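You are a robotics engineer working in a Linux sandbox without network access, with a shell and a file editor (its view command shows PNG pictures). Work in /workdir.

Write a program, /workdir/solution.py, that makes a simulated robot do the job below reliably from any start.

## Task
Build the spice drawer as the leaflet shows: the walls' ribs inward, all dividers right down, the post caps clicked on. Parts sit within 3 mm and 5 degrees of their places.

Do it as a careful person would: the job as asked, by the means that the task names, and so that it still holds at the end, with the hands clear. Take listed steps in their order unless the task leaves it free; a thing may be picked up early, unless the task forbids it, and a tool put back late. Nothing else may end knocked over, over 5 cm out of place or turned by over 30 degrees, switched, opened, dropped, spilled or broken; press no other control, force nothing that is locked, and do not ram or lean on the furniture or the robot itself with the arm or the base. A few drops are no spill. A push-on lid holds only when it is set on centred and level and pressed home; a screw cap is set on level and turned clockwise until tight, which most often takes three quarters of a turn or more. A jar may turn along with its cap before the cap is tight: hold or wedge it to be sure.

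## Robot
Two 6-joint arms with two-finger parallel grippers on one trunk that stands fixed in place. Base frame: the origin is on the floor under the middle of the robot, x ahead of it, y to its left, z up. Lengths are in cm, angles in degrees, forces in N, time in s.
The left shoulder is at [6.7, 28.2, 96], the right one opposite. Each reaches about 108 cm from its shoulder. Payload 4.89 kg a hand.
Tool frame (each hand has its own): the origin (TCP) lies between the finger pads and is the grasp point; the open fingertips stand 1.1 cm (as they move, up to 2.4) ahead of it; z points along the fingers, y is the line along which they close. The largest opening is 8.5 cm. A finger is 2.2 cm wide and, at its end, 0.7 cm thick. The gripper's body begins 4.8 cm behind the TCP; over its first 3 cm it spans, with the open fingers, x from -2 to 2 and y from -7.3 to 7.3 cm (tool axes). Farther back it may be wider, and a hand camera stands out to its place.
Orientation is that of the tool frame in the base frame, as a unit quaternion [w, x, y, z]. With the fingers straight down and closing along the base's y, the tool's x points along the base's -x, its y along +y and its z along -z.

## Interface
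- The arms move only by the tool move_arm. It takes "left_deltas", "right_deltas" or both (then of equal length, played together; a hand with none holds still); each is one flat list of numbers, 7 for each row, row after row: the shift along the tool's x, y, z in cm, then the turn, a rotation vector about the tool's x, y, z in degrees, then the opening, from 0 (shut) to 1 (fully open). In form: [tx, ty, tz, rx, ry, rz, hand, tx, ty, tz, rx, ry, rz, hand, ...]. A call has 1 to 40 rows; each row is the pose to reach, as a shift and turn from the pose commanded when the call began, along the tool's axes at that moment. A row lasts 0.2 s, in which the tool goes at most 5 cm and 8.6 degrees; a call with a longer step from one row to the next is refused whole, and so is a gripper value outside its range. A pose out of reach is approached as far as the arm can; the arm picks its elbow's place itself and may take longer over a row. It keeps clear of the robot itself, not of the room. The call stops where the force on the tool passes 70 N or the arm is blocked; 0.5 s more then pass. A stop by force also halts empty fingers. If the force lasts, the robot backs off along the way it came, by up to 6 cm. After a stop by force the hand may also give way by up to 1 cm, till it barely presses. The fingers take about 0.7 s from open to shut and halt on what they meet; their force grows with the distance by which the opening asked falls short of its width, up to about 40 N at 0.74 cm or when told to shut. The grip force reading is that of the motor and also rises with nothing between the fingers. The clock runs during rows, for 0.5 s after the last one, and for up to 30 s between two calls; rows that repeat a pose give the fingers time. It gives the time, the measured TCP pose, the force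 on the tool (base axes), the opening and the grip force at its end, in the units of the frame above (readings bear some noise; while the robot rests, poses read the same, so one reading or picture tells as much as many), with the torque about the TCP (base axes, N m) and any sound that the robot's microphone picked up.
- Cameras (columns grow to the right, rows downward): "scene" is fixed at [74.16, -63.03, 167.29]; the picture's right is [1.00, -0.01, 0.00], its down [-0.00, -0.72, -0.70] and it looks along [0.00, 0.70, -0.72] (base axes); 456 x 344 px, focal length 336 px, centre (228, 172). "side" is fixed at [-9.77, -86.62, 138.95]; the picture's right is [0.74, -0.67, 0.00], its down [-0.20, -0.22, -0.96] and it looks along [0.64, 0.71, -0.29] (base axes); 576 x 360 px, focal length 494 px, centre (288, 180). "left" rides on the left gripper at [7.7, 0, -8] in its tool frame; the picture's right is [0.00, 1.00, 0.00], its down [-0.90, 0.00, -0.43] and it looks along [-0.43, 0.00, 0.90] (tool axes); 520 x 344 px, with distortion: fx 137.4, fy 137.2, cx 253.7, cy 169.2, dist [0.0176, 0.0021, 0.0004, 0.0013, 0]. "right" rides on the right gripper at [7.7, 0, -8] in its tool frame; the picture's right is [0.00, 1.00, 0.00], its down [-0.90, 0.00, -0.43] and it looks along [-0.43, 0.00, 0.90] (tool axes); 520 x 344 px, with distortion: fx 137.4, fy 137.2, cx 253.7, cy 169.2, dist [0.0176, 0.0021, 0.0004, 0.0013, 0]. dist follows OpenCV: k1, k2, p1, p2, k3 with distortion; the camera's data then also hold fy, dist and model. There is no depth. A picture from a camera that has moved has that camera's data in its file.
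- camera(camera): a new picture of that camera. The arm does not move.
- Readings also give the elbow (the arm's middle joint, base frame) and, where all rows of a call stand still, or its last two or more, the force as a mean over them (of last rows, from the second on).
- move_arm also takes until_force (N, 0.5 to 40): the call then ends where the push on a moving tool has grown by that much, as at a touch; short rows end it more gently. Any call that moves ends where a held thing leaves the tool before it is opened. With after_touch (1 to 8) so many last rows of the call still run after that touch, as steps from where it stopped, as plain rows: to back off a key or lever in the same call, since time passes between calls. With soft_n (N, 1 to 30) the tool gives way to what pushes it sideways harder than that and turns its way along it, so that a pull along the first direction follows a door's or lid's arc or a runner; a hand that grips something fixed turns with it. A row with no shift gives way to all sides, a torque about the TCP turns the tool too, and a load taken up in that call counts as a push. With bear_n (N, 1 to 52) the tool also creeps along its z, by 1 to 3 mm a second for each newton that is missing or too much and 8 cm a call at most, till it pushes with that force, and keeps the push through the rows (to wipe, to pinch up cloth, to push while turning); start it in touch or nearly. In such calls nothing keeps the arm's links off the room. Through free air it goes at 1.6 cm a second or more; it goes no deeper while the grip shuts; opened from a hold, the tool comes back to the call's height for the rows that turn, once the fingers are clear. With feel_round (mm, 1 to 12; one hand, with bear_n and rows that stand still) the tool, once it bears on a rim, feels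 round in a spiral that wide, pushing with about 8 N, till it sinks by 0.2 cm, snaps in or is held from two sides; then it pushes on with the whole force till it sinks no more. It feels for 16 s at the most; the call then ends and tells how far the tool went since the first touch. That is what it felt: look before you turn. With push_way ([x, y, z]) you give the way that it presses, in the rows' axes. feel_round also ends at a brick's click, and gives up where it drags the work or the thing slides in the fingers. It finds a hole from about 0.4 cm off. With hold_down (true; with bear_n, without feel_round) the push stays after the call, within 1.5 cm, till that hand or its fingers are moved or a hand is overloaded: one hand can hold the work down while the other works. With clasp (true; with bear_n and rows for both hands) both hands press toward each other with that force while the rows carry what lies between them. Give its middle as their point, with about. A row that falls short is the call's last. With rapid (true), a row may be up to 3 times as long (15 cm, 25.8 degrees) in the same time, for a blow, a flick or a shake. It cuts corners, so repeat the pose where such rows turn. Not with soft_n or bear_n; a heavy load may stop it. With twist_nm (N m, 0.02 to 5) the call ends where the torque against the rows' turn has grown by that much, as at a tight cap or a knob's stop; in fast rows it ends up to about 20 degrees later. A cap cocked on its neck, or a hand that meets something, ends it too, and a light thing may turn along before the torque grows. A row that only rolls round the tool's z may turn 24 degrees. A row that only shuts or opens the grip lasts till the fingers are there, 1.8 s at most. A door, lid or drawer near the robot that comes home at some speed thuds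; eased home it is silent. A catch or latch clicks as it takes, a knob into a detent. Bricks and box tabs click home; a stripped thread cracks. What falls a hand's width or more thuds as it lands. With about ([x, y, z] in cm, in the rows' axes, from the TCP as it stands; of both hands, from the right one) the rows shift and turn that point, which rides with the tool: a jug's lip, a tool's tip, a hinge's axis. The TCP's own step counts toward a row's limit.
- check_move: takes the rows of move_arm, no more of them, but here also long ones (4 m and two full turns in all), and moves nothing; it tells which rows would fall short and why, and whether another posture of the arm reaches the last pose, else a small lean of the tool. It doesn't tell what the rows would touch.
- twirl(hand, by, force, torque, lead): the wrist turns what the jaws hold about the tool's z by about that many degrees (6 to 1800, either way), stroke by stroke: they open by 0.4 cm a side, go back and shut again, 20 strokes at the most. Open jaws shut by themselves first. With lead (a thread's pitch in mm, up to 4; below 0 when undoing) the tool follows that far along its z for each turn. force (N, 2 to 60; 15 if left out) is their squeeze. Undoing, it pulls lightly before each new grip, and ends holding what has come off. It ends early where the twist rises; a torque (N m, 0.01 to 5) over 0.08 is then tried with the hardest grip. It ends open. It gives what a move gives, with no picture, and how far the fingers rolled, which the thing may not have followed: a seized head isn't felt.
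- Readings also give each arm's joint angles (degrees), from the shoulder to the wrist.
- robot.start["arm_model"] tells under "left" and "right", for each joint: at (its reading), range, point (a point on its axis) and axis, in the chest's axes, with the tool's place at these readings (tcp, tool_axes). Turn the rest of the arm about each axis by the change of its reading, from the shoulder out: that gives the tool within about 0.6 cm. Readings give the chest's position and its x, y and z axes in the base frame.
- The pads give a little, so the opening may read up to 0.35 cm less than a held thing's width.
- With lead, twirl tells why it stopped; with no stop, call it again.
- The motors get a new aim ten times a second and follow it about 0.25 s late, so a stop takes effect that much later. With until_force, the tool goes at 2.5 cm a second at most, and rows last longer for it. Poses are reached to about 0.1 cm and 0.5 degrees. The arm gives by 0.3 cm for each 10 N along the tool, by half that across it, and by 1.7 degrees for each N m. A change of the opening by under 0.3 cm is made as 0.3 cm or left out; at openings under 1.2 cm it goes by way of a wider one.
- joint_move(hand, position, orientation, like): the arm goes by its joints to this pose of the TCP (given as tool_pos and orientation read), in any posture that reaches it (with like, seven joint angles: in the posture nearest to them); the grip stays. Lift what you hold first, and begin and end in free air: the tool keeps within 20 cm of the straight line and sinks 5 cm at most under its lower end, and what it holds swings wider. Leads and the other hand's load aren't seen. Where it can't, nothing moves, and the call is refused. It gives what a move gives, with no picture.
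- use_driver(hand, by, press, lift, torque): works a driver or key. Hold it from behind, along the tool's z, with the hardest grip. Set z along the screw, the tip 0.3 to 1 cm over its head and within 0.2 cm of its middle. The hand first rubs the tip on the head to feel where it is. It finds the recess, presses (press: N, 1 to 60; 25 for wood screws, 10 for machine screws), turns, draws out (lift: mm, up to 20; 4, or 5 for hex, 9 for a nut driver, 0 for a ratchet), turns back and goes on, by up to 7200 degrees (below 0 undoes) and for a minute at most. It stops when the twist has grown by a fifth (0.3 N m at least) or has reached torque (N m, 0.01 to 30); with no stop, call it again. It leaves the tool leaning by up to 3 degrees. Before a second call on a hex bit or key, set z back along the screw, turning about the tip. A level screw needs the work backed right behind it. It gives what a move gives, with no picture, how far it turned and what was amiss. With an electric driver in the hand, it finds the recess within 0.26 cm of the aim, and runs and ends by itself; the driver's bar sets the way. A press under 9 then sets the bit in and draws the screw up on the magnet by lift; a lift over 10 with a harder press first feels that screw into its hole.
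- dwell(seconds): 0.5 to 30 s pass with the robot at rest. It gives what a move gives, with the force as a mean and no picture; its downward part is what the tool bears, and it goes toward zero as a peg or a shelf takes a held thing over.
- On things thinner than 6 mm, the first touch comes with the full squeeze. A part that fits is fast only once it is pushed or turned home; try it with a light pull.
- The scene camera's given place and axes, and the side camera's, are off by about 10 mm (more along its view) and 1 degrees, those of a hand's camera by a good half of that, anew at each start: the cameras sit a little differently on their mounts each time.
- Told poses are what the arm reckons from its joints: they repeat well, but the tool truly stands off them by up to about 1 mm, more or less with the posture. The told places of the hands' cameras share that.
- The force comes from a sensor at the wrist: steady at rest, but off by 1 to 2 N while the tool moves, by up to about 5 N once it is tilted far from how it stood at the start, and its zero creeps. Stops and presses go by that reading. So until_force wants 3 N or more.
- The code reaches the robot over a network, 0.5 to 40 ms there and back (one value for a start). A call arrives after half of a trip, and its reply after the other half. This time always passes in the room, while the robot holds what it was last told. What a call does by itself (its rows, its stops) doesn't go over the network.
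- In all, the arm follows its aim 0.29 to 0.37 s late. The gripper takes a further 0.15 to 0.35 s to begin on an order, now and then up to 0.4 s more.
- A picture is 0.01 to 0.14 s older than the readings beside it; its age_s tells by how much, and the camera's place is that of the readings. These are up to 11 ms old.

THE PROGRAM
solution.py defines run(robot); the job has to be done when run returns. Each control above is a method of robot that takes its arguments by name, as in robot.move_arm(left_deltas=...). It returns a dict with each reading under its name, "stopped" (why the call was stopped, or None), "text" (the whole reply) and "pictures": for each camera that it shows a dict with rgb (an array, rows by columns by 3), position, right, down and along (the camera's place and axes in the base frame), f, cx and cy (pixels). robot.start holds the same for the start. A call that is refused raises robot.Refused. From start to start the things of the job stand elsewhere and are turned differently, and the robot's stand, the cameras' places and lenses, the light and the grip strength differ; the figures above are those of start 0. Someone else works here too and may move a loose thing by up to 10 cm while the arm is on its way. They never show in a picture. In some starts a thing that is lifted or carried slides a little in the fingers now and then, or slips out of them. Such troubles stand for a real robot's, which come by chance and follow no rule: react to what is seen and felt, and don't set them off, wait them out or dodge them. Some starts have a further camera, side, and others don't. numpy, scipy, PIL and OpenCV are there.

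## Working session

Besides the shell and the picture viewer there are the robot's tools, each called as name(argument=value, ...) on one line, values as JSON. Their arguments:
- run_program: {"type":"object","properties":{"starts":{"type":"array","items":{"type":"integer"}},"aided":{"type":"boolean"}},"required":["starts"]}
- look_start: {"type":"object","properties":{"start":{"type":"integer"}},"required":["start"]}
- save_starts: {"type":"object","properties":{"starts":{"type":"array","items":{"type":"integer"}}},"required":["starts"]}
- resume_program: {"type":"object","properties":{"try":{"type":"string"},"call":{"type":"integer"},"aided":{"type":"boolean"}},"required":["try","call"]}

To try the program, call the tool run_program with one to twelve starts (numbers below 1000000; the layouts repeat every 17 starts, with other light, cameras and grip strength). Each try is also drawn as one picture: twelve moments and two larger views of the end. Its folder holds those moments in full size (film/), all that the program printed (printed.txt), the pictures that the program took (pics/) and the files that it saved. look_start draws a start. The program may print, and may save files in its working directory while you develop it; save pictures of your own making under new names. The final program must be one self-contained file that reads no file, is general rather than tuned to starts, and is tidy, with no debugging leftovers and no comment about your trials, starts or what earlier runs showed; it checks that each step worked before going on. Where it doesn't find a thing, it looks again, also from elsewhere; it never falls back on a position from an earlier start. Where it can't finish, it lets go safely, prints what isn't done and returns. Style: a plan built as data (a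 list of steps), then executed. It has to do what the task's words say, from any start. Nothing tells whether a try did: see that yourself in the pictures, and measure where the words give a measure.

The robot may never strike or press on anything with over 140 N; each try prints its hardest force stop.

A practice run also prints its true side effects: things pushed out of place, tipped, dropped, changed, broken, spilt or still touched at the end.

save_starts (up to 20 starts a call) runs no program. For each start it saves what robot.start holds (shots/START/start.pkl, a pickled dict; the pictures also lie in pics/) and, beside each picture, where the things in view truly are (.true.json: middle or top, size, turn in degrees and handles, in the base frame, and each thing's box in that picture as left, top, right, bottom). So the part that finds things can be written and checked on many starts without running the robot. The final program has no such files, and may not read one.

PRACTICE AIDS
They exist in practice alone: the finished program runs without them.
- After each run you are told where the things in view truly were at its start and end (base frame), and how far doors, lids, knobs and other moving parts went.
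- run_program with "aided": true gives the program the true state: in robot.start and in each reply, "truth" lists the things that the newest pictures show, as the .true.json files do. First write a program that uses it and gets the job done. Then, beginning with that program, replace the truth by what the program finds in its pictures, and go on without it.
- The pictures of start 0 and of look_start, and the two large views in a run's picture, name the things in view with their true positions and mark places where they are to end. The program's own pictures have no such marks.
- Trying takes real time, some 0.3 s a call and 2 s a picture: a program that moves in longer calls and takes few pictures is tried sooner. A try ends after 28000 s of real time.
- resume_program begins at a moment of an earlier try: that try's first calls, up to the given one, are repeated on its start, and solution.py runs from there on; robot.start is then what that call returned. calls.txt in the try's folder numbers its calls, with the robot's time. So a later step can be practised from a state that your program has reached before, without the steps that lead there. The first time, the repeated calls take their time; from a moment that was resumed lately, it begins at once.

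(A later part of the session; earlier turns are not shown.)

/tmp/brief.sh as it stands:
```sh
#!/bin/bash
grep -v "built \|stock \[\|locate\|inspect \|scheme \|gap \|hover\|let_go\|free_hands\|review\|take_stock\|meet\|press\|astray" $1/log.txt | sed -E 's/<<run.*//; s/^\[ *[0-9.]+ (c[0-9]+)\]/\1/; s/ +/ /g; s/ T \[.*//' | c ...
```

View /workdir/v/a.png

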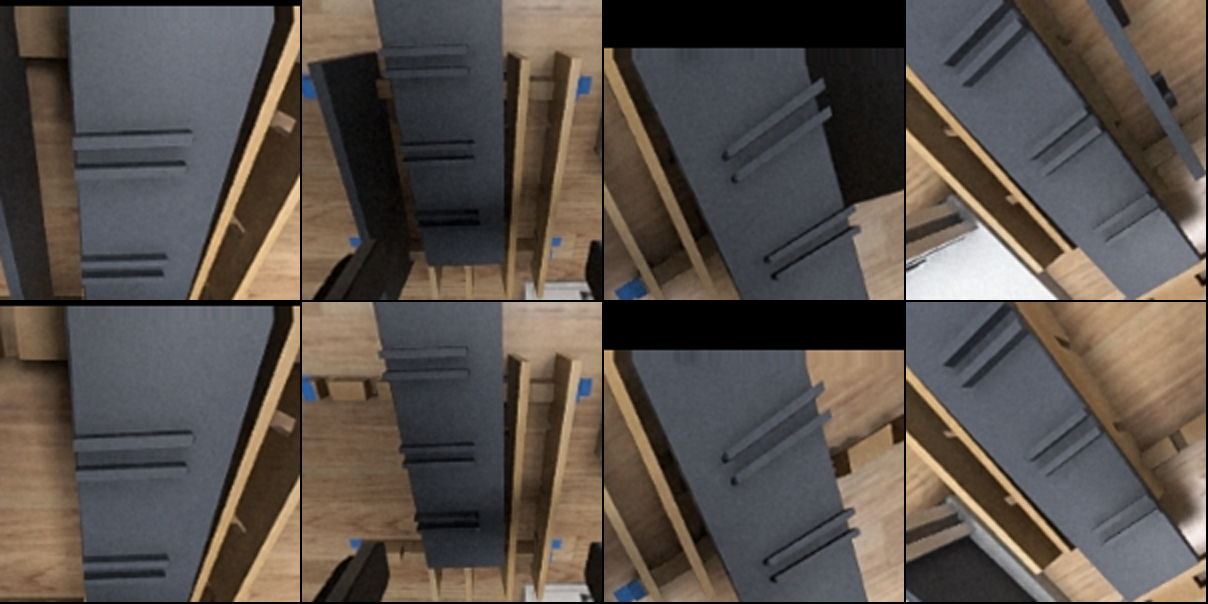

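```bash
cd /workdir; /tmp/brief.sh runs/024_start136 | awk '/^c1[0-9][0-9][0-9]/' | tail -75; grep "built cross" runs/024_start136/log.txt | tail -16
```

```text
c1022 lower 7.5 pitch [ 0.07 0.07 -0.05] -> [5.11 0. ]
c1026 feel 8 left 0.61 F [-0.5, 0.5, 2.7]
c1026 lower 5.6 pitch [ 0.07 -0.05] -> [5.11 0. ]
c1030 feel 8 left 0.57 F [-0.2, 0.2, 3.3]
c1030 lower 5.6 pitch [ 0.07 -0.05] -> [5.07 0. ]
c1034 feel 8 left 0.59 F [-0.4, -0.1, 3.4]
c1034 lower 5.6 pitch [-0.05 -0.05] -> [5.09 0. ]
c1038 feel 8 left 0.60 F [0.0, 0.2, 4.1]
c1038 lower 5.6 pitch [ 0.07 -0.05] -> [5.1 0. ]
c1042 feel 8 left 0.57 F [-0.2, 0.6, 3.0]
c1042 lower 5.6 pitch [ 0.06 -0.06] -> [5.07 0. ]
c1046 feel 8 left 0.57 F [0.6, 0.1, 3.2]
c1046 lower 5.6 pitch [ 0.07 -0.05] -> [5.07 0. ]
c1050 feel 8 left 0.58 F [0.4, 0.2, 2.9]
c1050 lower 5.6 pitch [ 0.07 -0.05] -> [5.08 0. ]
c1058 measure 3 part [-0.02 0.04 0.03 0.2 -0.04 0.07] base [-0.03 0. -0.08] q 0.62 0.47 rel [ 0.05 -8.75 8.03]
c1062 feel 8 left 0.60 F [0.0, 0.0, 3.3]
c1062 lower 7.5 pitch [-0.07 -0.07 -0.07] -> [5.1 0. ]
c1066 feel 8 left 0.59 F [0.6, 0.2, 3.2]
c1066 lower 5.6 pitch [-0.07 -0.07] -> [5.09 0. ]
c1070 feel 8 left 0.59 F [0.0, 0.2, 2.2]
c1070 lower 5.6 pitch [-0.07 -0.07] -> [5.09 0. ]
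c1074 feel 8 left 0.57 F [-0.1, 0.4, 2.9]
c1074 lower 5.6 pitch [0.05 0.05] -> [5.07 0. ]
c1078 feel 8 left 0.58 F [0.6, 1.1, 3.0]
c1078 lower 5.6 pitch [-0.07 0.05] -> [5.08 0. ]
c1082 feel 8 left 0.61 F [-0.4, -0.3, 2.6]
c1082 lower 5.6 pitch [0.05 0.05] -> [5.11 0. ]
c1086 feel 8 left 0.60 F [1.0, -0.3, 2.5]
c1086 lower 5.6 pitch [-0.07 0.05] -> [5.1 0. ]
c1089 lower 5.6 pitch [-0.29] -> [inf 1.]
c1096 measure 3 part [ 0.01 -0.03 -0. 0.14 0.16 -0.15] base [-0. -0.02 0.01] q 0.62 0.47 rel [-0.06 -8.73 8. ]
c1100 feel 8 left 0.59 F [0.8, 0.0, 3.3]
c1100 lower 7.5 pitch [-0.13 -0.13 0.1 ] -> [5.09 0. ]
c1104 feel 8 left 0.59 F [0.6, -0.4, 3.4]
c1104 lower 5.6 pitch [-0.02 -0.02] -> [5.09 0. ]
c1108 feel 8 left 0.57 F [0.7, -0.1, 2.7]
c1108 lower 5.6 pitch [-0.13 -0.13] -> [5.07 0. ]
c1112 feel 8 left 0.57 F [0.3, -0.3, 3.0]
c1112 lower 5.6 pitch [-0.13 -0.13] -> [5.07 0. ]
c1116 feel 8 left 0.57 F [0.9, -0.1, 2.9]
c1116 lower 5.6 pitch [-0.02 -0.02] -> [5.07 0. ]
c1120 feel 8 left 0.58 F [0.0, -0.2, 3.2]
c1120 lower 5.6 pitch [-0.02 -0.02] -> [5.08 0. ]
c1124 feel 8 left 0.58 F [0.2, 0.1, 3.2]
c1124 lower 5.6 pitch [-0.02 -0.02] -> [5.08 0. ]
c1128 feel 8 left 0.55 F [0.8, -0.2, 2.6]
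c1128 lower 5.6 pitch [-0.01 -0.01] -> [5.05 0. ]
c1130 !! Trouble a cross divider does not go in
c1130 recover
c1132 put_aside right
c1132 leave right [-9. 42. -1.6]
c1132 !! Trouble the grip on a cross divider does not suit its place
c1133 feel 4 left 6.52 F [-0.1, -0.8, 3.0]
c1181 install cross divider [0,1,2,3]
c1181 -> left set 0 x2.9 z2.1 t-0 rest None
c1185 inspected [-4.2 -8.8 5. -0.3 0.1 -0.2] up [-0. -0.01 1. ]
c1185 -> left set 0 x2.9 z2.1 t-0 rest None
c1185 take left cross divider@[73. -0.82 97.6 ] G 58 [v,v]
c1192 insert left [0. 8.76 0. ]
c1198 measure 3 part [-0.05 -0.15 0.02 -0.3 0.1 0.01] base [-0.01 -0.08 -0.02] q 0.64 0.46 rel [-0.08 8.77 8.03]
c1204 lower 7.5 pitch [-0.12 -0.12 -0.12 -0.12 -0.12] -> None
c1213 measure 3 part [0.03 0.21 0.04 2.28 0.11 0.22] base [ 0.03 -0. 0.03] q 0.75 0.44 rel [0.01 8.97 0.03]
c1213 !! Lost a cross divider is missing
c1213 recover
c1258 install cross divider [0,1,2,3]
c1258 -> right set 3 x-10.5 z2.5 t-90 rest None
c1262 !! Lost a cross divider is not where it was
c1262 recover
c1303 install cross divider [0,1,2,3]
c1303 !! Lost a cross divider is missing
c1303 recover
c1345 install cross divider [0,1,2,3]
c1345 !! Lost a cross divider is missing
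c1345 END real 3042 pics 416
[1961.3 c952]   built cross_divider 1 [0.68 0.15 0.14]
[2402.0 c1181]   built cross_divider 1 [0.74 0.13 0.1 ]
[2402.0 c1181]   built cross_divider 0 [0.73 0.08 0.08]
[2566.1 c1258]   built cross_divider 1 [0.72 0.1  0.06]
[2566.1 c1258]   built cross_divider 0 [0.75 0.1  0.06]
[2566.1 c1258]   built cross_divider 2 [0.7  0.04 0.06]
[2662.2 c1303]   built cross_divider 1 [0.73 0.11 0.05]
[2662.2 c1303]   built cross_divider 0 [0.76 0.09 0.05]
[2662.2 c1303]   built cross_divider 2 [0.78 0.06 0.04]
[2746.5 c1345]   built cross_divider 1 [0.77 0.1  0.06]
[2746.5 c1345]   built cross_divider 0 [0.75 0.09 0.07]
[2746.5 c1345]   built cross_divider 2 [0.75 0.05 0.04]
```

```bash
cd /workdir; awk '/c314\]/,/c570\]/' runs/024_start134/log.txt | grep -v "built .*\[0\.[4-9]. 0\.[01]" | sed -E 's/ +/ /g' | cut -c1-210; awk '/c770\]/,/c790\]/' runs/024_start134/log.txt | cut -c1-200
```

```text
[ 654.5 c314] STOP DROP: the held thing left the tool [[81.32, 18.8, 108.89]]
[ 654.5 c314] !! Lost a long wall slipped out of the left hand
[ 654.5 c314] recover
[ 654.5 c314] free_hands
[ 727.2 c361] review <20>
[ 727.2 c361] built post 1 [ 0.67 0.06 -0.1 ]
[ 727.2 c361] built post 3 [ 0.67 0.11 -0.04]
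[ 727.2 c361] built post 2 [ 0.67 0.1 -0.07]
[ 727.2 c361] built post 0 [0.11 0.2 0.56]
[ 727.2 c361] take_stock <20>
[ 727.2 c361] stock ['post'] [('long wall', [5.3, 19.0, 3.3, 19.6, -3.8, 72.5]), ('cap', [1.1, -47.2, -1.6, -0.0, 0.0, 0.1]), ('cap', [-5.8, 41.7, -1.6, 0.0, 0.0, 0.1]), ('cap', [-10.2, -5.1, 0.2, -0.6, -0.7, 9
[ 727.2 c361] install long wall [1]
[ 727.2 c361] scheme long wall@[82.6 22.03 95.95] [12. 0. 0.]
[ 727.2 c361] -> right set 0 x-5.8 z5.2 t-40 rest None
[ 727.2 c361] inspect right long wall@[82.6 22.03 95.95]
[ 765.3 c365] locate [-0. -0. -0. 0. 0. -0.] q 0.47 [23.32 48. ]
[ 765.3 c365] inspected [ 5.3 19. 3.3 19.7 -3.5 72.2] up [0.23 0.22 0.95]
[ 765.3 c365] scheme long wall@[82.64 22.06 95.89] [12. 0. 0.]
[ 765.3 c365] -> left set 3 x-6.3 z3.3 t48 rest None
[ 765.3 c365] take left long wall@[82.64 22.06 95.89] G 662 [v,v]
[ 777.4 c369] locate [ 0.02 0.01 0.06 0.11 -0.03 -0.01] q 0.49 [21.83 38. ]
[ 783.6 c372] gap 6.92 31.0 F [0.5, -0.9, 5.3]
[ 786.6 c373] hand_over left [12. 0. 0.]
[ 786.6 c373] meeting left [12. 0. 0.]
[ 786.6 c373] meet at [ 62.43 13.01 107.59] [-0.33 -0.46 -0.82] tool [3.25 0. 6.52] [-0.14 0. -0.99]
[ 792.5 c374] inspect right long wall@[ 68.95 11.74 105.54] 3 A
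[ 803.6 c380] locate [ 0. 0. -0. 0.01 -0. 0. ] q 0.61 [28.94 38. ]
[ 803.6 c380] inspected [ -8.5 8.9 12.8 37.2 -21. -20.7] up [0.22 0.64 0.74]
[ 810.7 c383] locate [-0. 0. 0. 0.01 0.05 -0.04] q 0.63 [29.91 41. ]
[ 816.9 c386] gap 1.53 30.7 F [2.3, 1.0, 2.0]
[ 818.8 c387] !! Lost the right hand missed its grip
[ 818.8 c387] recover
[ 818.8 c387] free_hands
[ 820.6 c388] STOP stopped in row 8 (left hand): the held thing left the tool; the commanded pose is now the measured one [[63.31, 14.26, 109.77]]
[ 820.6 c388] !! Lost a long wall slipped out of the left hand
[ 820.6 c388] recover
[ 820.6 c388] free_hands
[ 891.4 c431] review <18>
[ 891.4 c431] built post 1 [ 0.64 0.07 -0.06]
[ 891.4 c431] built post 3 [0.61 0.7 0.2 ]
[ 891.4 c431] built post 2 [0.55 0.77 0.26]
[ 891.4 c431] built long_wall 0 [0.51 0.7 0.09]
[ 891.4 c431] built post 0 [ 0.66 0.12 -0.01]
[ 891.4 c431] take_stock <18>
[ 891.4 c431] stock [] [('cap', [-10.2, 5.0, -0.0, 0.0, 0.0, 0.1]), ('long wall', [-8.6, 10.0, 4.4, 84.9, -1.9, -29.7]), ('long wall', [-17.4, 0.0, -0.0, 4.2, -4.0, -89.8]), ('post', [-17.5, 15.0, -0.0, 0.7, -5
[ 891.4 c431] install long wall [1]
[ 891.4 c431] move_aside long wall@[59.88 3.08 92.58]
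[ 891.4 c431] scheme long wall@[59.88 3.08 92.58] [-9. 42. -1.6]
[ 891.4 c431] -> left set 0 x0.0 z4.1 t-0 rest None
[ 891.4 c431] inspect left long wall@[59.88 3.08 92.58]
[ 929.5 c435] locate [ 0.02 -0.08 0.12 -0.65 -0.46 0.2 ] q 0.57 [18.46 25. ]
[ 929.5 c435] inspected [-17.5 0. 0.1 3.4 -3.8 -89.6] up [0.01 0.08 1. ]
[ 929.5 c435] scheme long wall@[59.8 3.06 92.69] [-9. 42. -1.6]
[ 929.5 c435] -> left set 0 x0.0 z4.1 t-0 rest None
[ 929.5 c435] take left long wall@[59.8 3.06 92.69] G 45 [v,v]
[ 938.4 c438] locate [ 0. 0. -0.01 0.1 0.03 -0.05] q 0.60 [14.29 21. ]
[ 943.9 c441] gap 0.8 30.7 F [0.0, 1.6, -0.3]
[ 948.6 c442] leave left [-9. 42. -1.6]
[ 948.6 c442] hover left [-9. 42. -1.6]
[ 961.4 c448] measure 3 part [ 0.16 0.36 -0.1 2.19 0.22 0.05] base [ 0.02 0.02 -0.07] q 0.54 0.49 rel [-8.83 42.13 0.79]
[ 965.6 c450] feel 4 left 0.22 F [-0.5, 0.8, -0.5] T [-0.09, -0.03, 0.01] miss [-0.03 0.05 0.21]
[ 965.6 c450] let_go left
[ 970.2 c452] scheme post@[ 59.91 -11.95 92.64] [-12. -15. 0.]
[ 970.2 c452] -> left set 0 x0.0 z3.9 t-0 rest None
[ 970.2 c452] inspect left post@[ 59.91 -11.95 92.64]
[ 985.5 c457] locate [-0.01 -0.02 -0.11 0.47 4.4 1.24] q 0.68 [ 65.72 125. ]
[ 985.5 c457] inspected [-17.4 -15. -0.1 0.3 -0.2 0.9] up [0. 0.01 1. ]
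[ 985.5 c457] scheme post@[ 59.91 -11.97 92.53] [-12. -15. 0.]
[ 985.5 c457] -> left set 0 x0.0 z3.9 t-0 rest None
[ 985.5 c457] take left post@[ 59.91 -11.97 92.53] G 25 [v,v]
[ 992.1 c460] locate [-0.01 0. -0.02 0.07 0.2 -0.02] q 0.65 [ 53.78 105. ]
[ 997.9 c463] gap 2.8 30.6 F [-0.7, 1.0, -0.4]
[ 999.7 c464] insert left [-12. -15. 0.]
[ 999.7 c464] hover left [-12. -15. 0.]
[1008.0 c470] measure 3 part [-0.03 0.02 0.04 -0.61 0.11 0.34] base [-0.07 -0.01 0.12] q 0.70 0.56 rel [-11.9 -14.95 2.56]
[1012.5 c472] lower 2.0 pitch [0.03] -> None
[1015.2 c474] press 8 sank -0.00
[1015.2 c474] let_go left
[1027.4 c481] measure 3 part [ 0.08 -0.02 -0.13 -0.02 0.03 -0.37] base [ 0.04 -0.02 -0. ] q 0.69 0.58 rel [-11.96 -15. -0.14]
[1027.4 c481] astray [ 0.05 -0.14]
[1027.4 c481] move_aside long wall@[68.71 13.01 97.04]
[1027.4 c481] scheme long wall@[68.71 13.01 97.04] [ -9. -12. 0.]
[1027.4 c481] -> left set 3 x0.0 z3.5 t-29 rest None
[1027.4 c481] inspect left long wall@[68.71 13.01 97.04]
[1039.4 c485] locate [ 0.03 0.32 -0. 6.35 1.63 -0.75] q 0.06 [ 4.56 62. ]
[1039.4 c485] !! Lost a long wall is not where it was
[1039.4 c485] recover
[1039.4 c485] free_hands
[1118.8 c532] review <20>
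[1118.8 c532] built post 1 [ 0.65 0.04 -0.02]
[1118.8 c532] built post 0 [ 0.65 0.13 -0.05]
[1118.8 c532] built post 3 [ 0.71 0.05 -0.06]
[1118.8 c532] take_stock <20>
[1118.8 c532] stock [] [('long wall', [-0.4, 10.4, 0.4, 87.7, -23.5, -23.8]), ('cap', [-10.2, 5.0, -0.0, 0.0, 0.0, 0.1]), ('long wall', [-14.7, 41.9, -1.6, 0.1, 0.0, -44.7]), ('post', [-17.4, 15.0, -0.1, 0.2, 0
[1118.8 c532] tamp post@[59.91 18.02 92.54] [-12. 15. 0.]
[1143.4 c533] gap 0.0 22.2 F [0.4, 0.5, -0.9]
[1151.4 c535] feel 4 left 0.51 F [0.2, 0.6, 0.0] T [-0.09, 0.02, 0.0] miss [-0.03 0.04 0.51]
[1154.4 c537] press 20 sank 0.02
[1156.2 c538] install long wall [1]
[1156.2 c538] scheme long wall@[76.87 13.42 92.97] [12. 0. 0.]
[1156.2 c538] -> left set 3 x0.0 z3.5 t-29 rest None
[1156.2 c538] inspect left long wall@[76.87 13.42 92.97]
[1161.2 c542] locate [-0. 0. 0. 0. -0. 0.] q 0.57 [29.2 51. ]
[1161.2 c542] inspected [ -0.5 10.3 0.4 87.9 -23.9 -23.4] up [ 0. 1. -0.]
[1161.2 c542] scheme long wall@[76.83 13.35 92.98] [12. 0. 0.]
[1161.2 c542] -> left set 3 x0.0 z3.5 t29 rest None
[1161.2 c542] take left long wall@[76.83 13.35 92.98] G 731 [v,v]
[1172.5 c545] locate [-0.02 -0.01 0. -0.06 -0.02 0.06] q 0.61 [27.72 36. ]
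[1178.7 c548] gap 6.96 31.0 F [0.4, 0.7, -0.7]
[1182.9 c549] hand_over left [12. 0. 0.]
[1182.9 c549] meeting left [12. 0. 0.]
[1182.9 c549] meet at [ 73.06 0.18 107.6 ] [ 0.73 -0.29 -0.62] tool [-7.12 0. 6.18] [ 0.53 0. -0.85]
[1194.6 c551] inspect right long wall@[ 72.12 0.7 104.03] 3 A
[1203.4 c557] locate [ 0. 0. 0. 0. -0.01 0. ] q 0.58 [24.74 39. ]
[1203.4 c557] inspected [-5.1 -2.1 11.3 34.4 21.5 64.6] up [0.02 0.62 0.78]
[1209.0 c560] locate [-0. 0. 0. 0.01 0. -0.01] q 0.59 [33.69 55. ]
[1215.1 c563] gap 0.8 31.0 F [1.5, -0.1, 2.1]
[1215.1 c563] let_go left 11
[1226.1 c566] insert right [12. 0. 0.]
[1226.1 c566] hover right [12. 0. 0.]
[1236.3 c572] measure 3 part [-0.01 0.03 0.07 -0.25 -0. -0.03] base [-0.01 0.01 0.01] q 0.56 0.53 rel [11.95 -0.03 9. ]
[1248.7 c578] lower 8.5 pitch [0.26 0.26 0.26 0.26 0.03] -> None
[1251.3 c580] press 8 sank 0.00
[1251.3 c580] let_go right
[1262.9 c587] measure 3 part [-0.03 -0.06 -0. -0.47 0.03 0.24] base [-0. -0. -0.] q 0.58 0.50 rel [12.06 -0.03 0. ]
[1262.9 c587] astray [0.13 0.02]
[1262.9 c587] scheme long wall@[62.65 44.94 91.01] [-12. 0. 0.]
[1262.9 c587] -> left set 0 x0.0 z4.1 t-0 rest None
[1262.9 c587] inspect left long wall@[62.65 44.94 91.01]
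[1271.7 c591] locate [-0.02 -0.1 0.02 -1. -0.13 0.02] q 0.45 [34.66 65. ]
[1271.7 c591] inspected [-14.8 41.8 -1.6 -0.9 0.3 -44.7] up [ 0. -0.02 1. ]
[1271.7 c591] scheme long wall@[62.57 44.88 91.03] [-12. 0. 0.]
[1271.7 c591] -> left set 0 x0.0 z4.1 t-0 rest None
[1271.7 c591] take left long wall@[62.57 44.88 91.03] G 45 [v,v]
[1278.7 c594] locate [-0. 0.09 -0.01 0.72 -0.01 0. ] q 0.57 [33.5 47. ]
[1284.2 c597] gap 0.8 31.0 F [0.6, 0.8, -0.4]
[1286.1 c598] insert left [-12. 0. 0.]
[1286.1 c598] hover left [-12. 0. 0.]
[1300.6 c604] measure 3 part [ 0.04 -0.01 -0.16 -0.12 0.11 0.27] base [ 0.01 -0.07 0.19] q 0.50 0.49 rel [-12.06 0.08 8.84]
[1305.3 c606] lower 8.5 pitch [-0.16] -> [7. 1.]
[1317.7 c613] lower 7.5 pitch [-0.16 -0.08 -0.08 -0.16 -0.24] -> None
[1320.2 c615] press 8 sank 0.00
[1320.2 c615] let_go left
[1332.0 c622] measure 3 part [-0.14 -0. -0.14 -0.01 -0.21 -0.18] base [ 0.06 -0.01 -0.14] q 0.64 0.51 rel [-12.07 0.12 -0.16]
[1332.0 c622] astray [ 0.16 -0.1 ]
[1332.0 c622] install short wall [0,1]
[1332.0 c622] scheme short wall@[ 84.27 -36.46 91.56] [ 0. -15. 0.]
[1332.0 c622] -> right set 0 x2.9 z4.1 t0 rest None
[1332.0 c622] inspect right short wall@[ 84.27 -36.46 91.56]
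[1342.2 c626] locate [ 0.01 0. -0.04 -0.03 -0.16 -0.04] q 0.63 [35.5 51. ]
[1342.2 c626] inspected [ 7. -39.5 -1.1 -0.2 -0. -180. ] up [0. 0. 1.]
[1342.2 c626] scheme short wall@[ 84.26 -36.46 91.53] [ 0. -15. 0.]
[1342.2 c626] -> right set 0 x2.9 z4.1 t0 rest None
[1342.2 c626] take right short wall@[ 84.26 -36.46 91.53] G 214 [v,v]
[1346.3 c628] locate [-0. 0. -0. 0.04 0.01 -0. ] q 0.61 [13.16 24. ]
[1351.9 c631] gap 0.8 30.9 F [0.5, 0.1, 0.8]
[1353.9 c632] insert right [ 0. -15. 0.]
[1353.9 c632] hover right [ 0. -15. 0.]
[1370.6 c638] measure 3 part [-0.04 0.03 0.04 -0.24 -0.21 -0.11] base [-0.06 0.06 0.07] q 0.59 0.51 rel [ -0. -15.01 9.12]
[1383.0 c644] lower 8.5 pitch [ 0.12 0.12 0.12 0.12 -0.23] -> None
[1385.7 c646] press 8 sank 0.01
[1385.7 c646] let_go right
[1399.0 c653] measure 3 part [ 0.08 -0.01 0.03 -0.61 -0.15 -0.06] base [-0.01 0.09 -0.17] q 0.64 0.50 rel [ 0.13 -15.09 0.04]
[1399.0 c653] astray [0.18 0.07]
[1399.0 c653] scheme short wall@[ 84.26 -32.88 91.57] [ 0. 15. 0.]
[1399.0 c653] -> right set 0 x2.9 z4.1 t24 rest None
[1399.0 c653] inspect right short wall@[ 84.26 -32.88 91.57]
[1405.8 c657] locate [-0.01 -0.04 -0. -0.17 0.07 0.08] q 0.63 [32.99 50. ]
[1405.8 c657] inspected [ 7. -35.9 -1. 0. 0. -180. ] up [-0. -0. 1.]
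[1405.8 c657] scheme short wall@[ 84.27 -32.84 91.56] [ 0. 15. 0.]
[1405.8 c657] -> right set 0 x2.9 z4.1 t24 rest None
[1405.8 c657] take right short wall@[ 84.27 -32.84 91.56] G 211 [v,v]
[1410.1 c659] locate [-0. 0. -0. 0.01 0. -0.01] q 0.63 [32.13 51. ]
[1415.7 c662] gap 0.8 30.3 F [0.2, -0.6, 0.8]
[1417.8 c663] insert right [ 0. 15. 0.]
[1417.8 c663] hover right [ 0. 15. 0.]
[1433.1 c670] measure 3 part [-0.04 -0.02 -0.05 0.25 -0.34 -0.19] base [ 0.09 -0.09 0.11] q 0.60 0.47 rel [-0.16 15.13 8.93]
[1445.1 c676] lower 8.5 pitch [-0.12 -0.12 -0.12 -0.12 0.13] -> None
[1447.7 c678] press 8 sank 0.01
[1447.7 c678] let_go right
[1461.5 c685] measure 3 part [ 0.01 -0.07 -0.01 -0.21 0.31 0.33] base [-0.02 0.03 -0.04] q 0.53 0.47 rel [ 0. 15.04 0.02]
[1461.5 c685] astray [0.12 0.08]
[1461.5 c685] slide 3.50
[1470.8 c690] gap 0.8 31.0 F [0.6, 0.4, 0.1]
[1472.8 c691] let_go left
[1478.0 c694] install cap [0,1,2,3]
[1478.0 c694] scheme cap@[68.45 -2.06 92.71] [ 12. -15. 7.]
[1478.0 c694] -> right set 0 x0.2 z0.5 t-12 rest None
[1478.0 c694] inspect right cap@[68.45 -2.06 92.71]
[1492.1 c699] locate [ 0.09 0.2 0. 0.01 0.01 -0.01] q 0.43 [ 9.49 38. ]
[1492.1 c699] inspected [-9. -5. 0.1 -0. 0.2 89.7] up [-0. 0. 1.]
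[1492.1 c699] scheme cap@[68.25 -1.96 92.71] [ 12. -15. 7.]
[1492.1 c699] -> right set 0 x0.2 z0.5 t-12 rest None
[1492.1 c699] take right cap@[68.25 -1.96 92.71] G 6 [v,v]
[1499.3 c702] locate [-0.01 -0.02 0. -0.01 0.01 0. ] q 0.48 [23.92 39. ]
[1505.0 c705] gap 2.8 31.0 F [1.0, -0.4, 1.4]
[1506.8 c706] insert right [ 12. -15. 7.]
[1506.8 c706] hover right [ 12. -15. 7.]
[1519.4 c712] measure 3 part [ 0.09 0.07 -0.18 -0.18 -2.56 -0. ] base [-0.04 0.08 -0.1 ] q 0.41 0.52 rel [ 12.16 -14.99 9.37]
[1524.9 c714] feel 8 left 0.49 F [1.1, -0.5, 2.1] T [0.1, 0.17, 0.04] miss [ 0.03 -0.03 0.49]
[1524.9 c714] lower 2.0 pitch [-0.] -> None
[1527.2 c715] SOUND ['heard: snap']
[1528.6 c716] press 35 sank 0.65
[1528.6 c716] let_go right
[1532.9 c718] scheme cap@[68.56 8.08 92.51] [12. 15. 7.]
[1532.9 c718] -> left set 0 x0.1 z0.4 t-6 rest None
[1532.9 c718] inspect left cap@[68.56 8.08 92.51]
[1546.5 c723] locate [-0.18 0.02 0. 0. 0. 0. ] q 0.49 [19.61 38. ]
[1546.5 c723] inspected [-8.9 5.1 -0.1 -0.2 0.9 -0.4] up [-0.02 -0. 1. ]
[1546.5 c723] scheme cap@[68.38 8.1 92.51] [12. 15. 7.]
[1546.5 c723] -> left set 0 x0.1 z0.4 t-6 rest None
[1546.5 c723] take left cap@[68.38 8.1 92.51] G 7 [v,v]
[1550.7 c726] locate [ 0.01 -0. 0. -0.01 0.01 0. ] q 0.55 [26.25 37. ]
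[1556.2 c729] gap 2.76 30.5 F [1.4, 0.8, -1.4]
[1558.0 c730] insert left [12. 15. 7.]
[1558.0 c730] hover left [12. 15. 7.]
[1569.8 c736] measure 3 part [-0.13 0.08 0.12 0.9 -4.48 0.21] base [-0.03 -0.02 0.02] q 0.44 0.46 rel [11.91 15.19 9.61]
[1577.4 c742] measure 3 part [ 0. -0.08 -0.06 -0.16 1.37 0.05] base [ 0.04 -0.09 0.04] q 0.39 0.49 rel [11.9 15.04 9.47]
[1582.3 c744] feel 8 left 0.53 F [0.9, 0.8, 0.7] T [-0.11, 0.12, -0.01] miss [-0. -0.02 0.53]
[1582.3 c744] lower 2.0 pitch [-0.06] -> None
[1584.6 c745] SOUND ['heard: snap']
[1586.0 c746] press 35 sank 0.42
[1586.0 c746] let_go left
[1590.5 c748] scheme cap@[71.59 44.72 91. ] [-12. 15. 7.]
[1590.5 c748] -> left set 0 x0.0 z0.3 t-0 rest None
[1590.5 c748] inspect left cap@[71.59 44.72 91. ]
[1599.6 c752] locate [ 0.02 0.06 0. 0.01 0.01 -0.01] q 0.43 [18.71 37. ]
[1599.6 c752] inspected [-5.7 41.7 -1.6 0. 0. 0. ] up [-0. 0. 1.]
[1599.6 c752] scheme cap@[71.61 44.78 91. ] [-12. 15. 7.]
[1599.6 c752] -> left set 0 x0.0 z0.3 t-0 rest None
[1599.6 c752] take left cap@[71.61 44.78 91. ] G 8 [v,v]
[1608.6 c755] locate [-0.03 -0. 0. 0.01 0.01 -0.01] q 0.50 [23.49 37. ]
[1614.1 c758] gap 2.76 31.0 F [1.2, 1.2, -0.1]
[1615.9 c759] insert left [-12. 15. 7.]
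[1615.9 c759] hover left [-12. 15. 7.]
[1635.7 c766] measure 3 part [ 0.14 -0.09 -0.04 -0.06 -2.68 0.06] base [-0. -0.03 -0.02] q 0.37 0.50 rel [-11.86 15.16 9.31]
[1640.6 c768] feel 8 left 0.46 F [0.8, 1.2, 1.4] T [-0.08, 0.18, -0.01] miss [-0.02 -0.01 0.46]
[1640.6 c768] lower 2.0 pitch [0.13] -> None
[1642.9 c769] SOUND ['heard: snap']
[1644.3 c770] press 35 sank 0.54
[1644.3 c770] let_go left
[1648.8 c772] scheme cap@[ 78.33 -44.19 91. ] [-12. -15. 7.]
[1648.8 c772] -> right set 0 x0.0 z0.3 t-0 rest None
[1648.8 c772] inspect right cap@[ 78.33 -44.19 91. ]
[1665.4 c777] locate [-0.04 0.07 0. 0.01 0.01 -0.01] q 0.45 [15.25 38. ]
[1665.4 c777] inspected [ 1. -47.2 -1.6 0. 0. 0.1] up [-0. 0. 1.]
[1665.4 c777] scheme cap@[ 78.29 -44.12 91. ] [-12. -15. 7.]
[1665.4 c777] -> right set 0 x0.0 z0.3 t-0 rest None
[1665.4 c777] take right cap@[ 78.29 -44.12 91. ] G 8 [v,v]
[1668.5 c779] locate [ 0.01 -0. 0. 0.01 0.01 -0.01] q 0.48 [15.11 23. ]
[1674.2 c782] gap 0.0 25.1 F [1.2, -0.7, 0.7]
[1676.0 c783] !! Lost the right hand missed its grip
[1676.0 c783] recover
[1676.0 c783] free_hands
[1747.6 c829] review <20>
[1747.6 c829] built post 1 [ 0.65 0.1 -0.04]
[1747.6 c829] built post 0 [ 0.69 0.09 -0.05]
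< truncated lines 258-636 >
...51]   lower 7.5 pitch [-0.15 -0.07 -0.07 -0.15  0.18] -> None
[2010.9 c953]  press 8 sank 0.00
[2010.9 c953]  let_go left
[2021.6 c960]  measure 3 part [ 0.04  0.05 -0.1  -0.43  0.02  0.16] base [-0.01 -0.01  0.04] q 0.62 0.48 rel [-0.03  0.04 -0.13]
[2021.6 c960]  astray [ 0.11 -0.12]
[2021.6 c960]  scheme long divider@[84.32 28.11 91.47] [-5.8  0.   0. ]
[2021.6 c960]   -> left set 0 x0.0 z2.1 t-0 rest None
[2021.6 c960]  inspect left long divider@[84.32 28.11 91.47]
[2029.6 c964]   locate [-0.02 -0.03  0.04 -0.12  0.12  0.  ] q 0.63 [42.38 66.  ]
[2029.6 c964]   inspected [ 7.  25.1 -1.1 -0.1 -0.   0. ] up [ 0. -0.  1.]
[2029.6 c964]  scheme long divider@[84.3  28.08 91.51] [-5.8  0.   0. ]
[2029.6 c964]   -> left set 0 x0.0 z2.1 t-0 rest None
[2029.6 c964]  take left long divider@[84.3  28.08 91.51] G 45 [v,v]
[2033.8 c966]   locate [ 0.    0.02  0.02  0.04 -0.02  0.03] q 0.60 [21.08 40.  ]
[2039.3 c969]   gap 0.6 29.9 F [0.2, -1.8, 0.1]
[2041.3 c970]  insert left [-5.8  0.   0. ]
[2041.3 c970]   hover left [-5.8  0.   0. ]
[2059.2 c977]    measure 3 part [ 0.06  0.13  0.16  0.92  0.3  -0.3 ] base [ 0.01  0.04 -0.08] q 0.59 0.50 rel [-6.02  0.04  8.12]
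[2071.5 c983]   feel 8 left 0.40 F [0.3, 0.7, 1.5] T [-0.21, 0.07, -0.03] miss [-0.02 -0.03  0.4 ]
[2071.5 c983]   lower 7.5 pitch [-0.02 -0.02 -0.02 -0.02  0.23] -> None
[2074.0 c985]  press 8 sank 0.01
[2074.0 c985]  let_go left
[2086.9 c992]  measure 3 part [ 0.06  0.   -0.13 -0.1   0.12  0.35] base [-0.02 -0.03  0.02] q 0.61 0.47 rel [-5.78  0.09 -0.11]
[2086.9 c992]  astray [ 0.15 -0.08]
[2086.9 c992]  scheme long divider@[84.33 24.45 91.46] [5.8 0.  0. ]
[2086.9 c992]   -> left set 0 x-2.9 z2.1 t-8 rest None
[2086.9 c992]  inspect left long divider@[84.33 24.45 91.46]
[2095.9 c996]   locate [-0.02 -0.04  0.03 -0.09  0.04  0.04] q 0.59 [37.67 58.  ]
[2095.9 c996]   inspected [ 7.  21.4 -1.1 -0.5 -0.   0. ] up [ 0.   -0.01  1.  ]
[2095.9 c996]  scheme long divider@[84.31 24.41 91.49] [5.8 0.  0. ]
[2095.9 c996]   -> left set 0 x-2.9 z2.1 t-8 rest None
[2095.9 c996]  take left long divider@[84.31 24.41 91.49] G 31 [v,v]
[2104.7 c999]   locate [ 0.01  0.01  0.02 -0.24  0.06 -0.08] q 0.58 [24.87 41.  ]
[2110.2 c1002]   gap 0.6 29.9 F [0.4, 0.7, 0.8]
[2112.3 c1003]  insert left [5.8 0.  0. ]
[2112.3 c1003]   hover left [5.8 0.  0. ]
[2126.1 c1009]    measure 3 part [-0.06  0.11  0.12  0.55  0.29  0.08] base [ 0.05 -0.06 -0.03] q 0.63 0.50 rel [5.89 0.11 8.15]
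[2138.2 c1015]   lower 7.5 pitch [-0.04 -0.04 -0.36 -0.04  0.04] -> None
[2140.8 c1017]  press 8 sank -0.00
[2140.8 c1017]  let_go left
[2154.1 c1024]  measure 3 part [-0.01 -0.13 -0.05 -0.15  0.04 -0.3 ] base [-0.02  0.02 -0.03] q 0.66 0.45 rel [ 5.69 -0.01 -0.03]
[2154.1 c1024]  astray [ 0.18 -0.02]
[2154.1 c1024] install cross divider [0,1,2,3]
[2154.1 c1024]  scheme cross divider@[ 84.29 -18.47  91.6 ] [0.   2.92 0.  ]
[2154.1 c1024]   -> right set 0 x-2.9 z2.1 t-0 rest None
[2154.1 c1024]  inspect right cross divider@[ 84.29 -18.47  91.6 ]
[2161.5 c1028]   locate [0.07 0.62 0.03 7.35 0.16 0.05] q 0.66 [49.69 57.  ]
[2161.5 c1028]   inspected [  7.1 -20.9  -1.    7.3   0.2   0. ] up [-0.    0.13  0.99]
[2161.5 c1028]  scheme cross divider@[ 84.36 -17.84  91.63] [0.   2.92 0.  ]
[2161.5 c1028]   -> right set 0 x-2.9 z3.2 t-0 rest None
[2161.5 c1028]  take right cross divider@[ 84.36 -17.84  91.63] G 123 [v,v]
[2168.0 c1031]   locate [-0.   -0.    0.   -0.07  0.01 -0.01] q 0.66 [17.18 28.  ]
[2173.5 c1034]   gap 0.64 30.6 F [-1.8, -7.9, 0.8]
[2175.5 c1035]  insert right [0.   2.92 0.  ]
[2175.5 c1035]   hover right [0.   2.92 0.  ]
[2188.5 c1041]    measure 3 part [ 0.   -0.01 -0.02 -1.33 -0.16  0.09] base [0.05 0.08 0.1 ] q 0.64 0.48 rel [-0.1   2.84  7.97]
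[2200.8 c1047]   feel 8 left 0.39 F [0.9, -0.6, 1.4] T [0.1, 0.1, 0.04] miss [ 0.01 -0.01  0.39]
[2200.8 c1047]   lower 7.5 pitch [-0.11 -0.11 -0.11 -0.11 -0.22] -> None
[2203.3 c1049]  press 8 sank 0.01
[2203.3 c1049]  let_go right
[2216.7 c1056]  measure 3 part [ 0.03  0.08  0.08  0.71 -0.11 -0.2 ] base [ 0.03 -0.02 -0.03] q 0.69 0.48 rel [0.   3.01 0.08]
[2216.7 c1056]  astray [0.13 0.1 ]
[2216.7 c1056]  scheme cross divider@[ 84.29 -22.02  91.61] [ 0.   -8.76  0.  ]
[2216.7 c1056]   -> right set 0 x-2.9 z2.1 t-0 rest None
[2216.7 c1056]  inspect right cross divider@[ 84.29 -22.02  91.61]
[2228.7 c1061]   locate [ 0.02 -0.03 -0.04 -0.12  0.12  0.06] q 0.64 [37.98 55.  ]
[2228.7 c1061]   inspected [  7.  -25.1  -1.    0.3   0.2   0.1] up [-0.  0.  1.]
[2228.7 c1061]  scheme cross divider@[ 84.31 -22.04  91.57] [ 0.   -8.76  0.  ]
[2228.7 c1061]   -> right set 0 x-2.9 z2.1 t-0 rest None
[2228.7 c1061]  take right cross divider@[ 84.31 -22.04  91.57] G 32 [v,v]
[2233.2 c1063]   locate [ 0.01 -0.03  0.   -0.36 -0.03  0.01] q 0.59 [22.02 42.  ]
[2238.9 c1066]   gap 0.6 29.3 F [0.7, -0.6, 0.5]
[2241.0 c1067]  insert right [ 0.   -8.76  0.  ]
[2241.0 c1067]   hover right [ 0.   -8.76  0.  ]
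[2243.0 c1068]    STOP DROP: the held thing left the tool [[71.26, -15.44, 107.18]]
[2243.0 c1068]    !! Lost a cross divider slipped out of the right hand
[2243.0 c1068] recover
[2243.0 c1068]  free_hands
[2315.6 c1115]  review <20>
[2315.6 c1115]   built post 1 [ 0.65  0.04 -0.09]
[2315.6 c1115]   built post 0 [ 0.74  0.08 -0.08]
[2315.6 c1115]   built post 3 [ 0.77  0.05 -0.05]
[2315.6 c1115]   built post 2 [ 0.76  0.1  -0.03]
[2315.6 c1115]   built long_wall 1 [0.66 0.04 0.03]
[2315.6 c1115]   built long_wall 0 [0.71 0.09 0.08]
[2315.6 c1115]   built short_wall 1 [0.62 0.1  0.05]
[2315.6 c1115]   built short_wall 0 [0.62 0.06 0.02]
[2315.6 c1115]   built cap 1 [0.54 0.03 0.12]
[2315.6 c1115]   built cap 0 [0.57 0.04 0.15]
[2315.6 c1115]   built cap 2 [0.49 0.04 0.02]
[2315.6 c1115]   built cap 3 [0.47 0.07 0.18]
[2315.6 c1115]   built long_divider 0 [ 0.67  0.03 -0.08]
[2315.6 c1115]   built long_divider 2 [ 0.71  0.08 -0.03]
[2315.6 c1115]   built long_divider 1 [ 0.74  0.11 -0.09]
[2315.6 c1115]   built cross_divider 0 [0.7  0.07 0.09]
[2315.6 c1115]  take_stock <20>
[2315.6 c1115]   stock [] [('cross divider', [1.8, -20.8, 0.2, -0.1, 9.0, -2.5]), ('cross divider', [7.1, -32.2, -1.0, 0.5, 0.0, 0.0]), ('cross divider', [7.1, -29.2, -1.0, -6.1, 0.1, -0.1])]
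[2315.6 c1115] install cross divider [0,1,2,3]
[2315.6 c1115]  scheme cross divider@[ 79.05 -17.75  92.79] [ 0.   -2.92  0.  ]
[2315.6 c1115]   -> right set 0 x-2.9 z2.1 t-0 rest None
[2315.6 c1115]  inspect right cross divider@[ 79.05 -17.75  92.79]
[2344.4 c1119]   locate [ 0.   -0.02 -0.04 -0.09 -0.3  -0.02] q 0.57 [38.45 66.  ]
[2344.4 c1119]   inspected [  1.8 -20.8   0.1  -0.2   8.7  -2.5] up [-0.15 -0.01  0.99]
[2344.4 c1119]  scheme cross divider@[ 79.05 -17.78  92.75] [ 0.   -2.92  0.  ]
[2344.4 c1119]   -> right set 0 x-2.9 z2.1 t-0 rest None
[2344.4 c1119]  take right cross divider@[ 79.05 -17.78  92.75] G 32 [v,v]
[2350.6 c1122]   locate [ 0.01 -0.03  0.01 -0.41  0.03  0.01] q 0.54 [18.43 41.  ]
[2356.1 c1125]   gap 0.6 29.7 F [1.4, -0.7, 1.4]
[2357.9 c1126]  insert right [ 0.   -2.92  0.  ]
[2357.9 c1126]   hover right [ 0.   -2.92  0.  ]
[2369.8 c1132]    measure 3 part [ 0.06  0.02  0.04 -0.91  0.01  0.06] base [0.05 0.01 0.02] q 0.62 0.52 rel [ 0.06 -2.93  7.97]
[2382.3 c1138]   feel 8 left 0.39 F [0.8, -0.5, 2.2] T [0.07, 0.22, 0.03] miss [ 0.07 -0.02  0.38]
[2382.3 c1138]   lower 7.5 pitch [0.09 0.09 0.2  0.2  0.09] -> None
[2384.8 c1140]  press 8 sank 0.01
[2384.8 c1140]  let_go right
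[2397.9 c1147]  measure 3 part [ 0.02  0.1   0.07  0.5  -0.09 -0.11] base [0.   0.02 0.01] q 0.66 0.48 rel [ 0.01 -2.84  0.07]
[2397.9 c1147]  astray [0.1  0.09]
[2397.9 c1147]  scheme cross divider@[ 84.33 -29.21  91.61] [ 0.   -8.76  0.  ]
[2397.9 c1147]   -> right set 0 x2.9 z2.1 t-0 rest None
[2397.9 c1147]  inspect right cross divider@[ 84.33 -29.21  91.61]
[2410.4 c1152]   locate [-0.06 -0.04 -0.03 -0.65  0.05 -0.02] q 0.63 [32.01 47.  ]
[2410.4 c1152]   inspected [  7.  -32.3  -1.   -0.2   0.1  -0. ] up [-0. -0.  1.]
[2410.4 c1152]  scheme cross divider@[ 84.27 -29.25  91.58] [ 0.   -8.76  0.  ]
[2410.4 c1152]   -> right set 0 x2.9 z2.1 t-0 rest None
[2410.4 c1152]  take right cross divider@[ 84.27 -29.25  91.58] G 58 [v,v]
[2413.6 c1154]   locate [-0.   -0.04 -0.   -0.45 -0.03 -0.03] q 0.60 [29.84 52.  ]
[2419.3 c1157]   gap 0.6 29.1 F [0.9, -1.1, 1.1]
[2421.3 c1158]  insert right [ 0.   -8.76  0.  ]
[2421.3 c1158]   hover right [ 0.   -8.76  0.  ]
[2425.2 c1159]    STOP DROP: the held thing left the tool [[81.07, -11.31, 107.56]]
[2425.2 c1159]    !! Lost a cross divider slipped out of the right hand
[2425.2 c1159] recover
[2425.2 c1159]  free_hands
[2496.3 c1205]  review <20>
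[2496.3 c1205]   built post 1 [ 0.68  0.02 -0.1 ]
[2496.3 c1205]   built post 0 [ 0.69  0.08 -0.07]
[2496.3 c1205]   built post 3 [ 0.75  0.05 -0.06]
[2496.3 c1205]   built post 2 [ 0.77  0.14 -0.01]
[2496.3 c1205]   built long_wall 1 [0.67 0.04 0.04]
[2496.3 c1205]   built long_wall 0 [0.7  0.11 0.16]
[2496.3 c1205]   built short_wall 1 [0.62 0.1  0.06]
[2496.3 c1205]   built short_wall 0 [0.61 0.09 0.09]
[2496.3 c1205]   built cap 1 [0.55 0.06 0.12]
[2496.3 c1205]   built cap 0 [0.56 0.04 0.16]
[2496.3 c1205]   built cap 2 [0.5  0.12 0.11]
[2496.3 c1205]   built cap 3 [0.49 0.11 0.2 ]
[2496.3 c1205]   built long_divider 0 [ 0.71  0.06 -0.04]
[2496.3 c1205]   built long_divider 2 [ 0.74  0.06 -0.01]
[2496.3 c1205]   built long_divider 1 [ 0.76  0.06 -0.04]
[2496.3 c1205]   built cross_divider 0 [0.73 0.04 0.09]
[2496.3 c1205]   built cross_divider 1 [0.72 0.1  0.1 ]
[2496.3 c1205]  take_stock <20>
[2496.3 c1205]   stock [] [('cross divider', [1.9, -16.8, 0.1, 82.1, 1.5, -10.3]), ('cross divider', [7.1, -29.2, -1.0, -6.2, 0.1, -0.1])]
[2496.3 c1205] install cross divider [0,1,2,3]
[2496.3 c1205]  scheme cross divider@[ 79.15 -13.74  92.7 ] [0.   8.76 0.  ]
[2496.3 c1205]   -> no grasp
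[2496.3 c1205]  inspect right cross divider@[ 79.15 -13.74  92.7 ]
[2522.1 c1209]   locate [-0.    0.    0.    0.01 -0.    0.  ] q 0.70 [38.11 60.  ]
[2522.1 c1209]   inspected [  1.9 -16.8   0.2  83.    1.6 -10.3] up [-0.13  0.98  0.12]
[2522.1 c1209]  scheme cross divider@[ 79.14 -13.72  92.77] [0.   8.76 0.  ]
[2522.1 c1209]   -> no grasp
[2522.1 c1209]  drag cross divider@[ 79.14 -13.72  92.77]
[2525.2 c1210]   gap 0.0 23.0 F [1.7, -1.8, 0.9]
[2531.5 c1212]   feel 4 left 0.89 F [1.1, -0.9, 1.7] T [0.14, 0.18, 0.03] miss [0.01 0.02 0.89]
[2534.9 c1213]   wipe right [-0. -3.  0.] went [ 0.07 -2.71 -0.03] tilt 1 F [1.9, 5.9, 11.5]
[2537.3 c1214]   feel 25 left 0.68 F [1.2, -0.6, 0.2] T [0.11, 0.19, 0.02] miss [-0.02 -0.26 -0.63]
[2544.0 c1220]  scheme cross divider@[ 79.58 -14.5   92.96] [0.   8.76 0.  ]
[2544.0 c1220]   -> right set 3 x10.5 z2.5 t-90 rest None
[2544.0 c1220]  inspect right cross divider@[ 79.58 -14.5   92.96]
[2549.2 c1224]   locate [-0.    0.03  0.    0.   -0.01  0.01] q 0.67 [38.19 63.  ]
[2549.2 c1224]   inspected [  2.3 -17.5   0.4  87.9  -1.9 -15.5] up [-0.15  0.99  0.04]
[2549.2 c1224]  scheme cross divider@[ 79.6  -14.44  93.  ] [0.   8.76 0.  ]
[2549.2 c1224]   -> right set 3 x-10.5 z2.5 t90 rest None
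[2549.2 c1224]  take right cross divider@[ 79.6  -14.44  93.  ] G 44 [v,v]
[2556.1 c1227]   locate [-0.01  0.01 -0.    0.14  0.04 -0.03] q 0.69 [18.54 26.  ]
[2561.6 c1230]   gap 5.0 30.5 F [1.3, -0.8, 1.0]
[2565.0 c1231]  hand_over right [0.   8.76 0.  ]
[2565.0 c1231]   meeting right [0.   8.76 0.  ]
[2565.0 c1231]    meet at [ 64.46  -6.15 104.6 ] [-0.35  0.47 -0.81] tool [-2.91  0.    4.54] [-0.  0. -1.]
[2572.2 c1232]   inspect left cross divider@[ 73.49  -0.9  104.26] 3 A
[2582.9 c1238]    locate [ 0. -0. -0. -0. -0.  0.] q 0.69 [30.77 52.  ]
[2582.9 c1238]    inspected [  -3.9   -3.9   11.7   41.   -62.9 -138.1] up [-0.29  0.78  0.56]
[2588.8 c1241]   locate [ 0.   -0.01 -0.   -0.06  0.    0.01] q 0.70 [45.68 61.  ]
[2594.9 c1244]   gap 0.6 29.9 F [0.7, -1.2, 3.4]
[2594.9 c1244]   let_go right 11
[2605.1 c1247]  insert left [0.   8.76 0.  ]
[2605.1 c1247]   hover left [0.   8.76 0.  ]
[2621.5 c1254]    measure 3 part [-0.03  0.14 -0.2   0.89  0.64 -0.06] base [-0.02 -0.04 -0.02] q 0.66 0.49 rel [-0.07  8.91  7.78]
[2625.8 c1256]   lower 7.5 pitch [-0.18] -> [7. 1.]
[2638.4 c1263]   feel 8 left 0.37 F [0.3, 0.6, 1.1] T [-0.09, 0.1, 0.01] miss [-0.01 -0.02  0.37]
[2638.4 c1263]   lower 7.5 pitch [-0.29 -0.29 -0.29 -0.29 -0.06] -> None
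[2640.9 c1265]  press 8 sank 0.00
[2640.9 c1265]  let_go left
[2656.1 c1272]  measure 3 part [-0.15  0.    0.07  1.1   0.14  0.  ] base [-0.08 -0.03  0.04] q 0.75 0.46 rel [-0.07  8.8   0.07]
[2656.1 c1272]  astray [0.09 0.1 ]
[2656.1 c1272]  scheme cross divider@[ 84.35 -26.2   91.64] [ 0.   -8.76  0.  ]
[2656.1 c1272]   -> right set 0 x-2.9 z2.1 t-0 rest None
[2656.1 c1272]  inspect right cross divider@[ 84.35 -26.2   91.64]
[2663.5 c1276]   locate [-0.05  0.58 -0.01  6.2  -0.15  0.02] q 0.61 [40.04 61.  ]
[2663.5 c1276]   inspected [  7.  -28.6  -1.   -0.   -0.1  -0.1] up [ 0. -0.  1.]
[2663.5 c1276]  scheme cross divider@[ 84.3  -25.62  91.56] [ 0.   -8.76  0.  ]
[2663.5 c1276]   -> right set 0 x-2.9 z2.1 t-0 rest None
[2663.5 c1276]  take right cross divider@[ 84.3  -25.62  91.56] G 32 [v,v]
[2669.8 c1279]   locate [0.   0.01 0.01 0.24 0.02 0.05] q 0.62 [18.41 28.  ]
[2675.3 c1282]   gap 0.6 30.0 F [1.2, -1.8, 2.2]
[2677.4 c1283]  insert right [ 0.   -8.76  0.  ]
[2677.4 c1283]   hover right [ 0.   -8.76  0.  ]
[2687.4 c1289]    measure 3 part [-0.06  0.02  0.03 -0.99 -0.27  0.17] base [0.05 0.15 0.11] q 0.69 0.51 rel [-0.14 -8.9   8.08]
[2699.5 c1295]   lower 7.5 pitch [-0.05 -0.05 -0.05 -0.05 -0.05] -> None
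[2702.4 c1297]  press 8 sank 0.01
[2702.4 c1297]  let_go right
[2714.9 c1304]  measure 3 part [-0.02  0.02  0.06 -0.39 -0.04 -0.12] base [0.02 0.   0.01] q 0.73 0.48 rel [-0.04 -8.74  0.06]
[2714.9 c1304]  astray [0.09 0.06]
[2714.9 c1304] free_hands
[2787.9 c1350] review <20>
[2787.9 c1350]  built post 1 [ 0.64  0.09 -0.12]
[2787.9 c1350]  built post 0 [ 0.74  0.21 -0.12]
[2787.9 c1350]  built post 3 [ 0.74  0.12 -0.02]
[2787.9 c1350]  built post 2 [ 0.78  0.15 -0.03]
[2787.9 c1350]  built long_wall 1 [0.69 0.15 0.01]
[2787.9 c1350]  built long_wall 0 [0.72 0.09 0.08]
[2787.9 c1350]  built short_wall 1 [0.65 0.16 0.02]
[2787.9 c1350]  built short_wall 0 [0.6  0.08 0.02]
[2787.9 c1350]  built cap 1 [0.54 0.07 0.09]
[2787.9 c1350]  built cap 0 [0.57 0.15 0.12]
[2787.9 c1350]  built cap 2 [0.46 0.07 0.04]
[2787.9 c1350]  built cap 3 [0.46 0.11 0.17]
[2787.9 c1350]  built long_divider 0 [ 0.71  0.07 -0.  ]
[2787.9 c1350]  built long_divider 2 [0.73 0.12 0.15]
[2787.9 c1350]  built long_divider 1 [ 0.81  0.17 -0.05]
[2787.9 c1350]  built cross_divider 0 [0.76 0.06 0.1 ]
[2787.9 c1350]  built cross_divider 1 [0.73 0.1  0.09]
[2787.9 c1350]  built cross_divider 2 [0.73 0.19 0.06]
[2787.9 c1350]  built cross_divider 3 [0.76 0.17 0.07]
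[2787.9 c1350] take_stock <20>
[2787.9 c1350]  stock [] []
[2787.9 c1350] free_hands
[2787.9 c1350] END real 2927 pics 446
```

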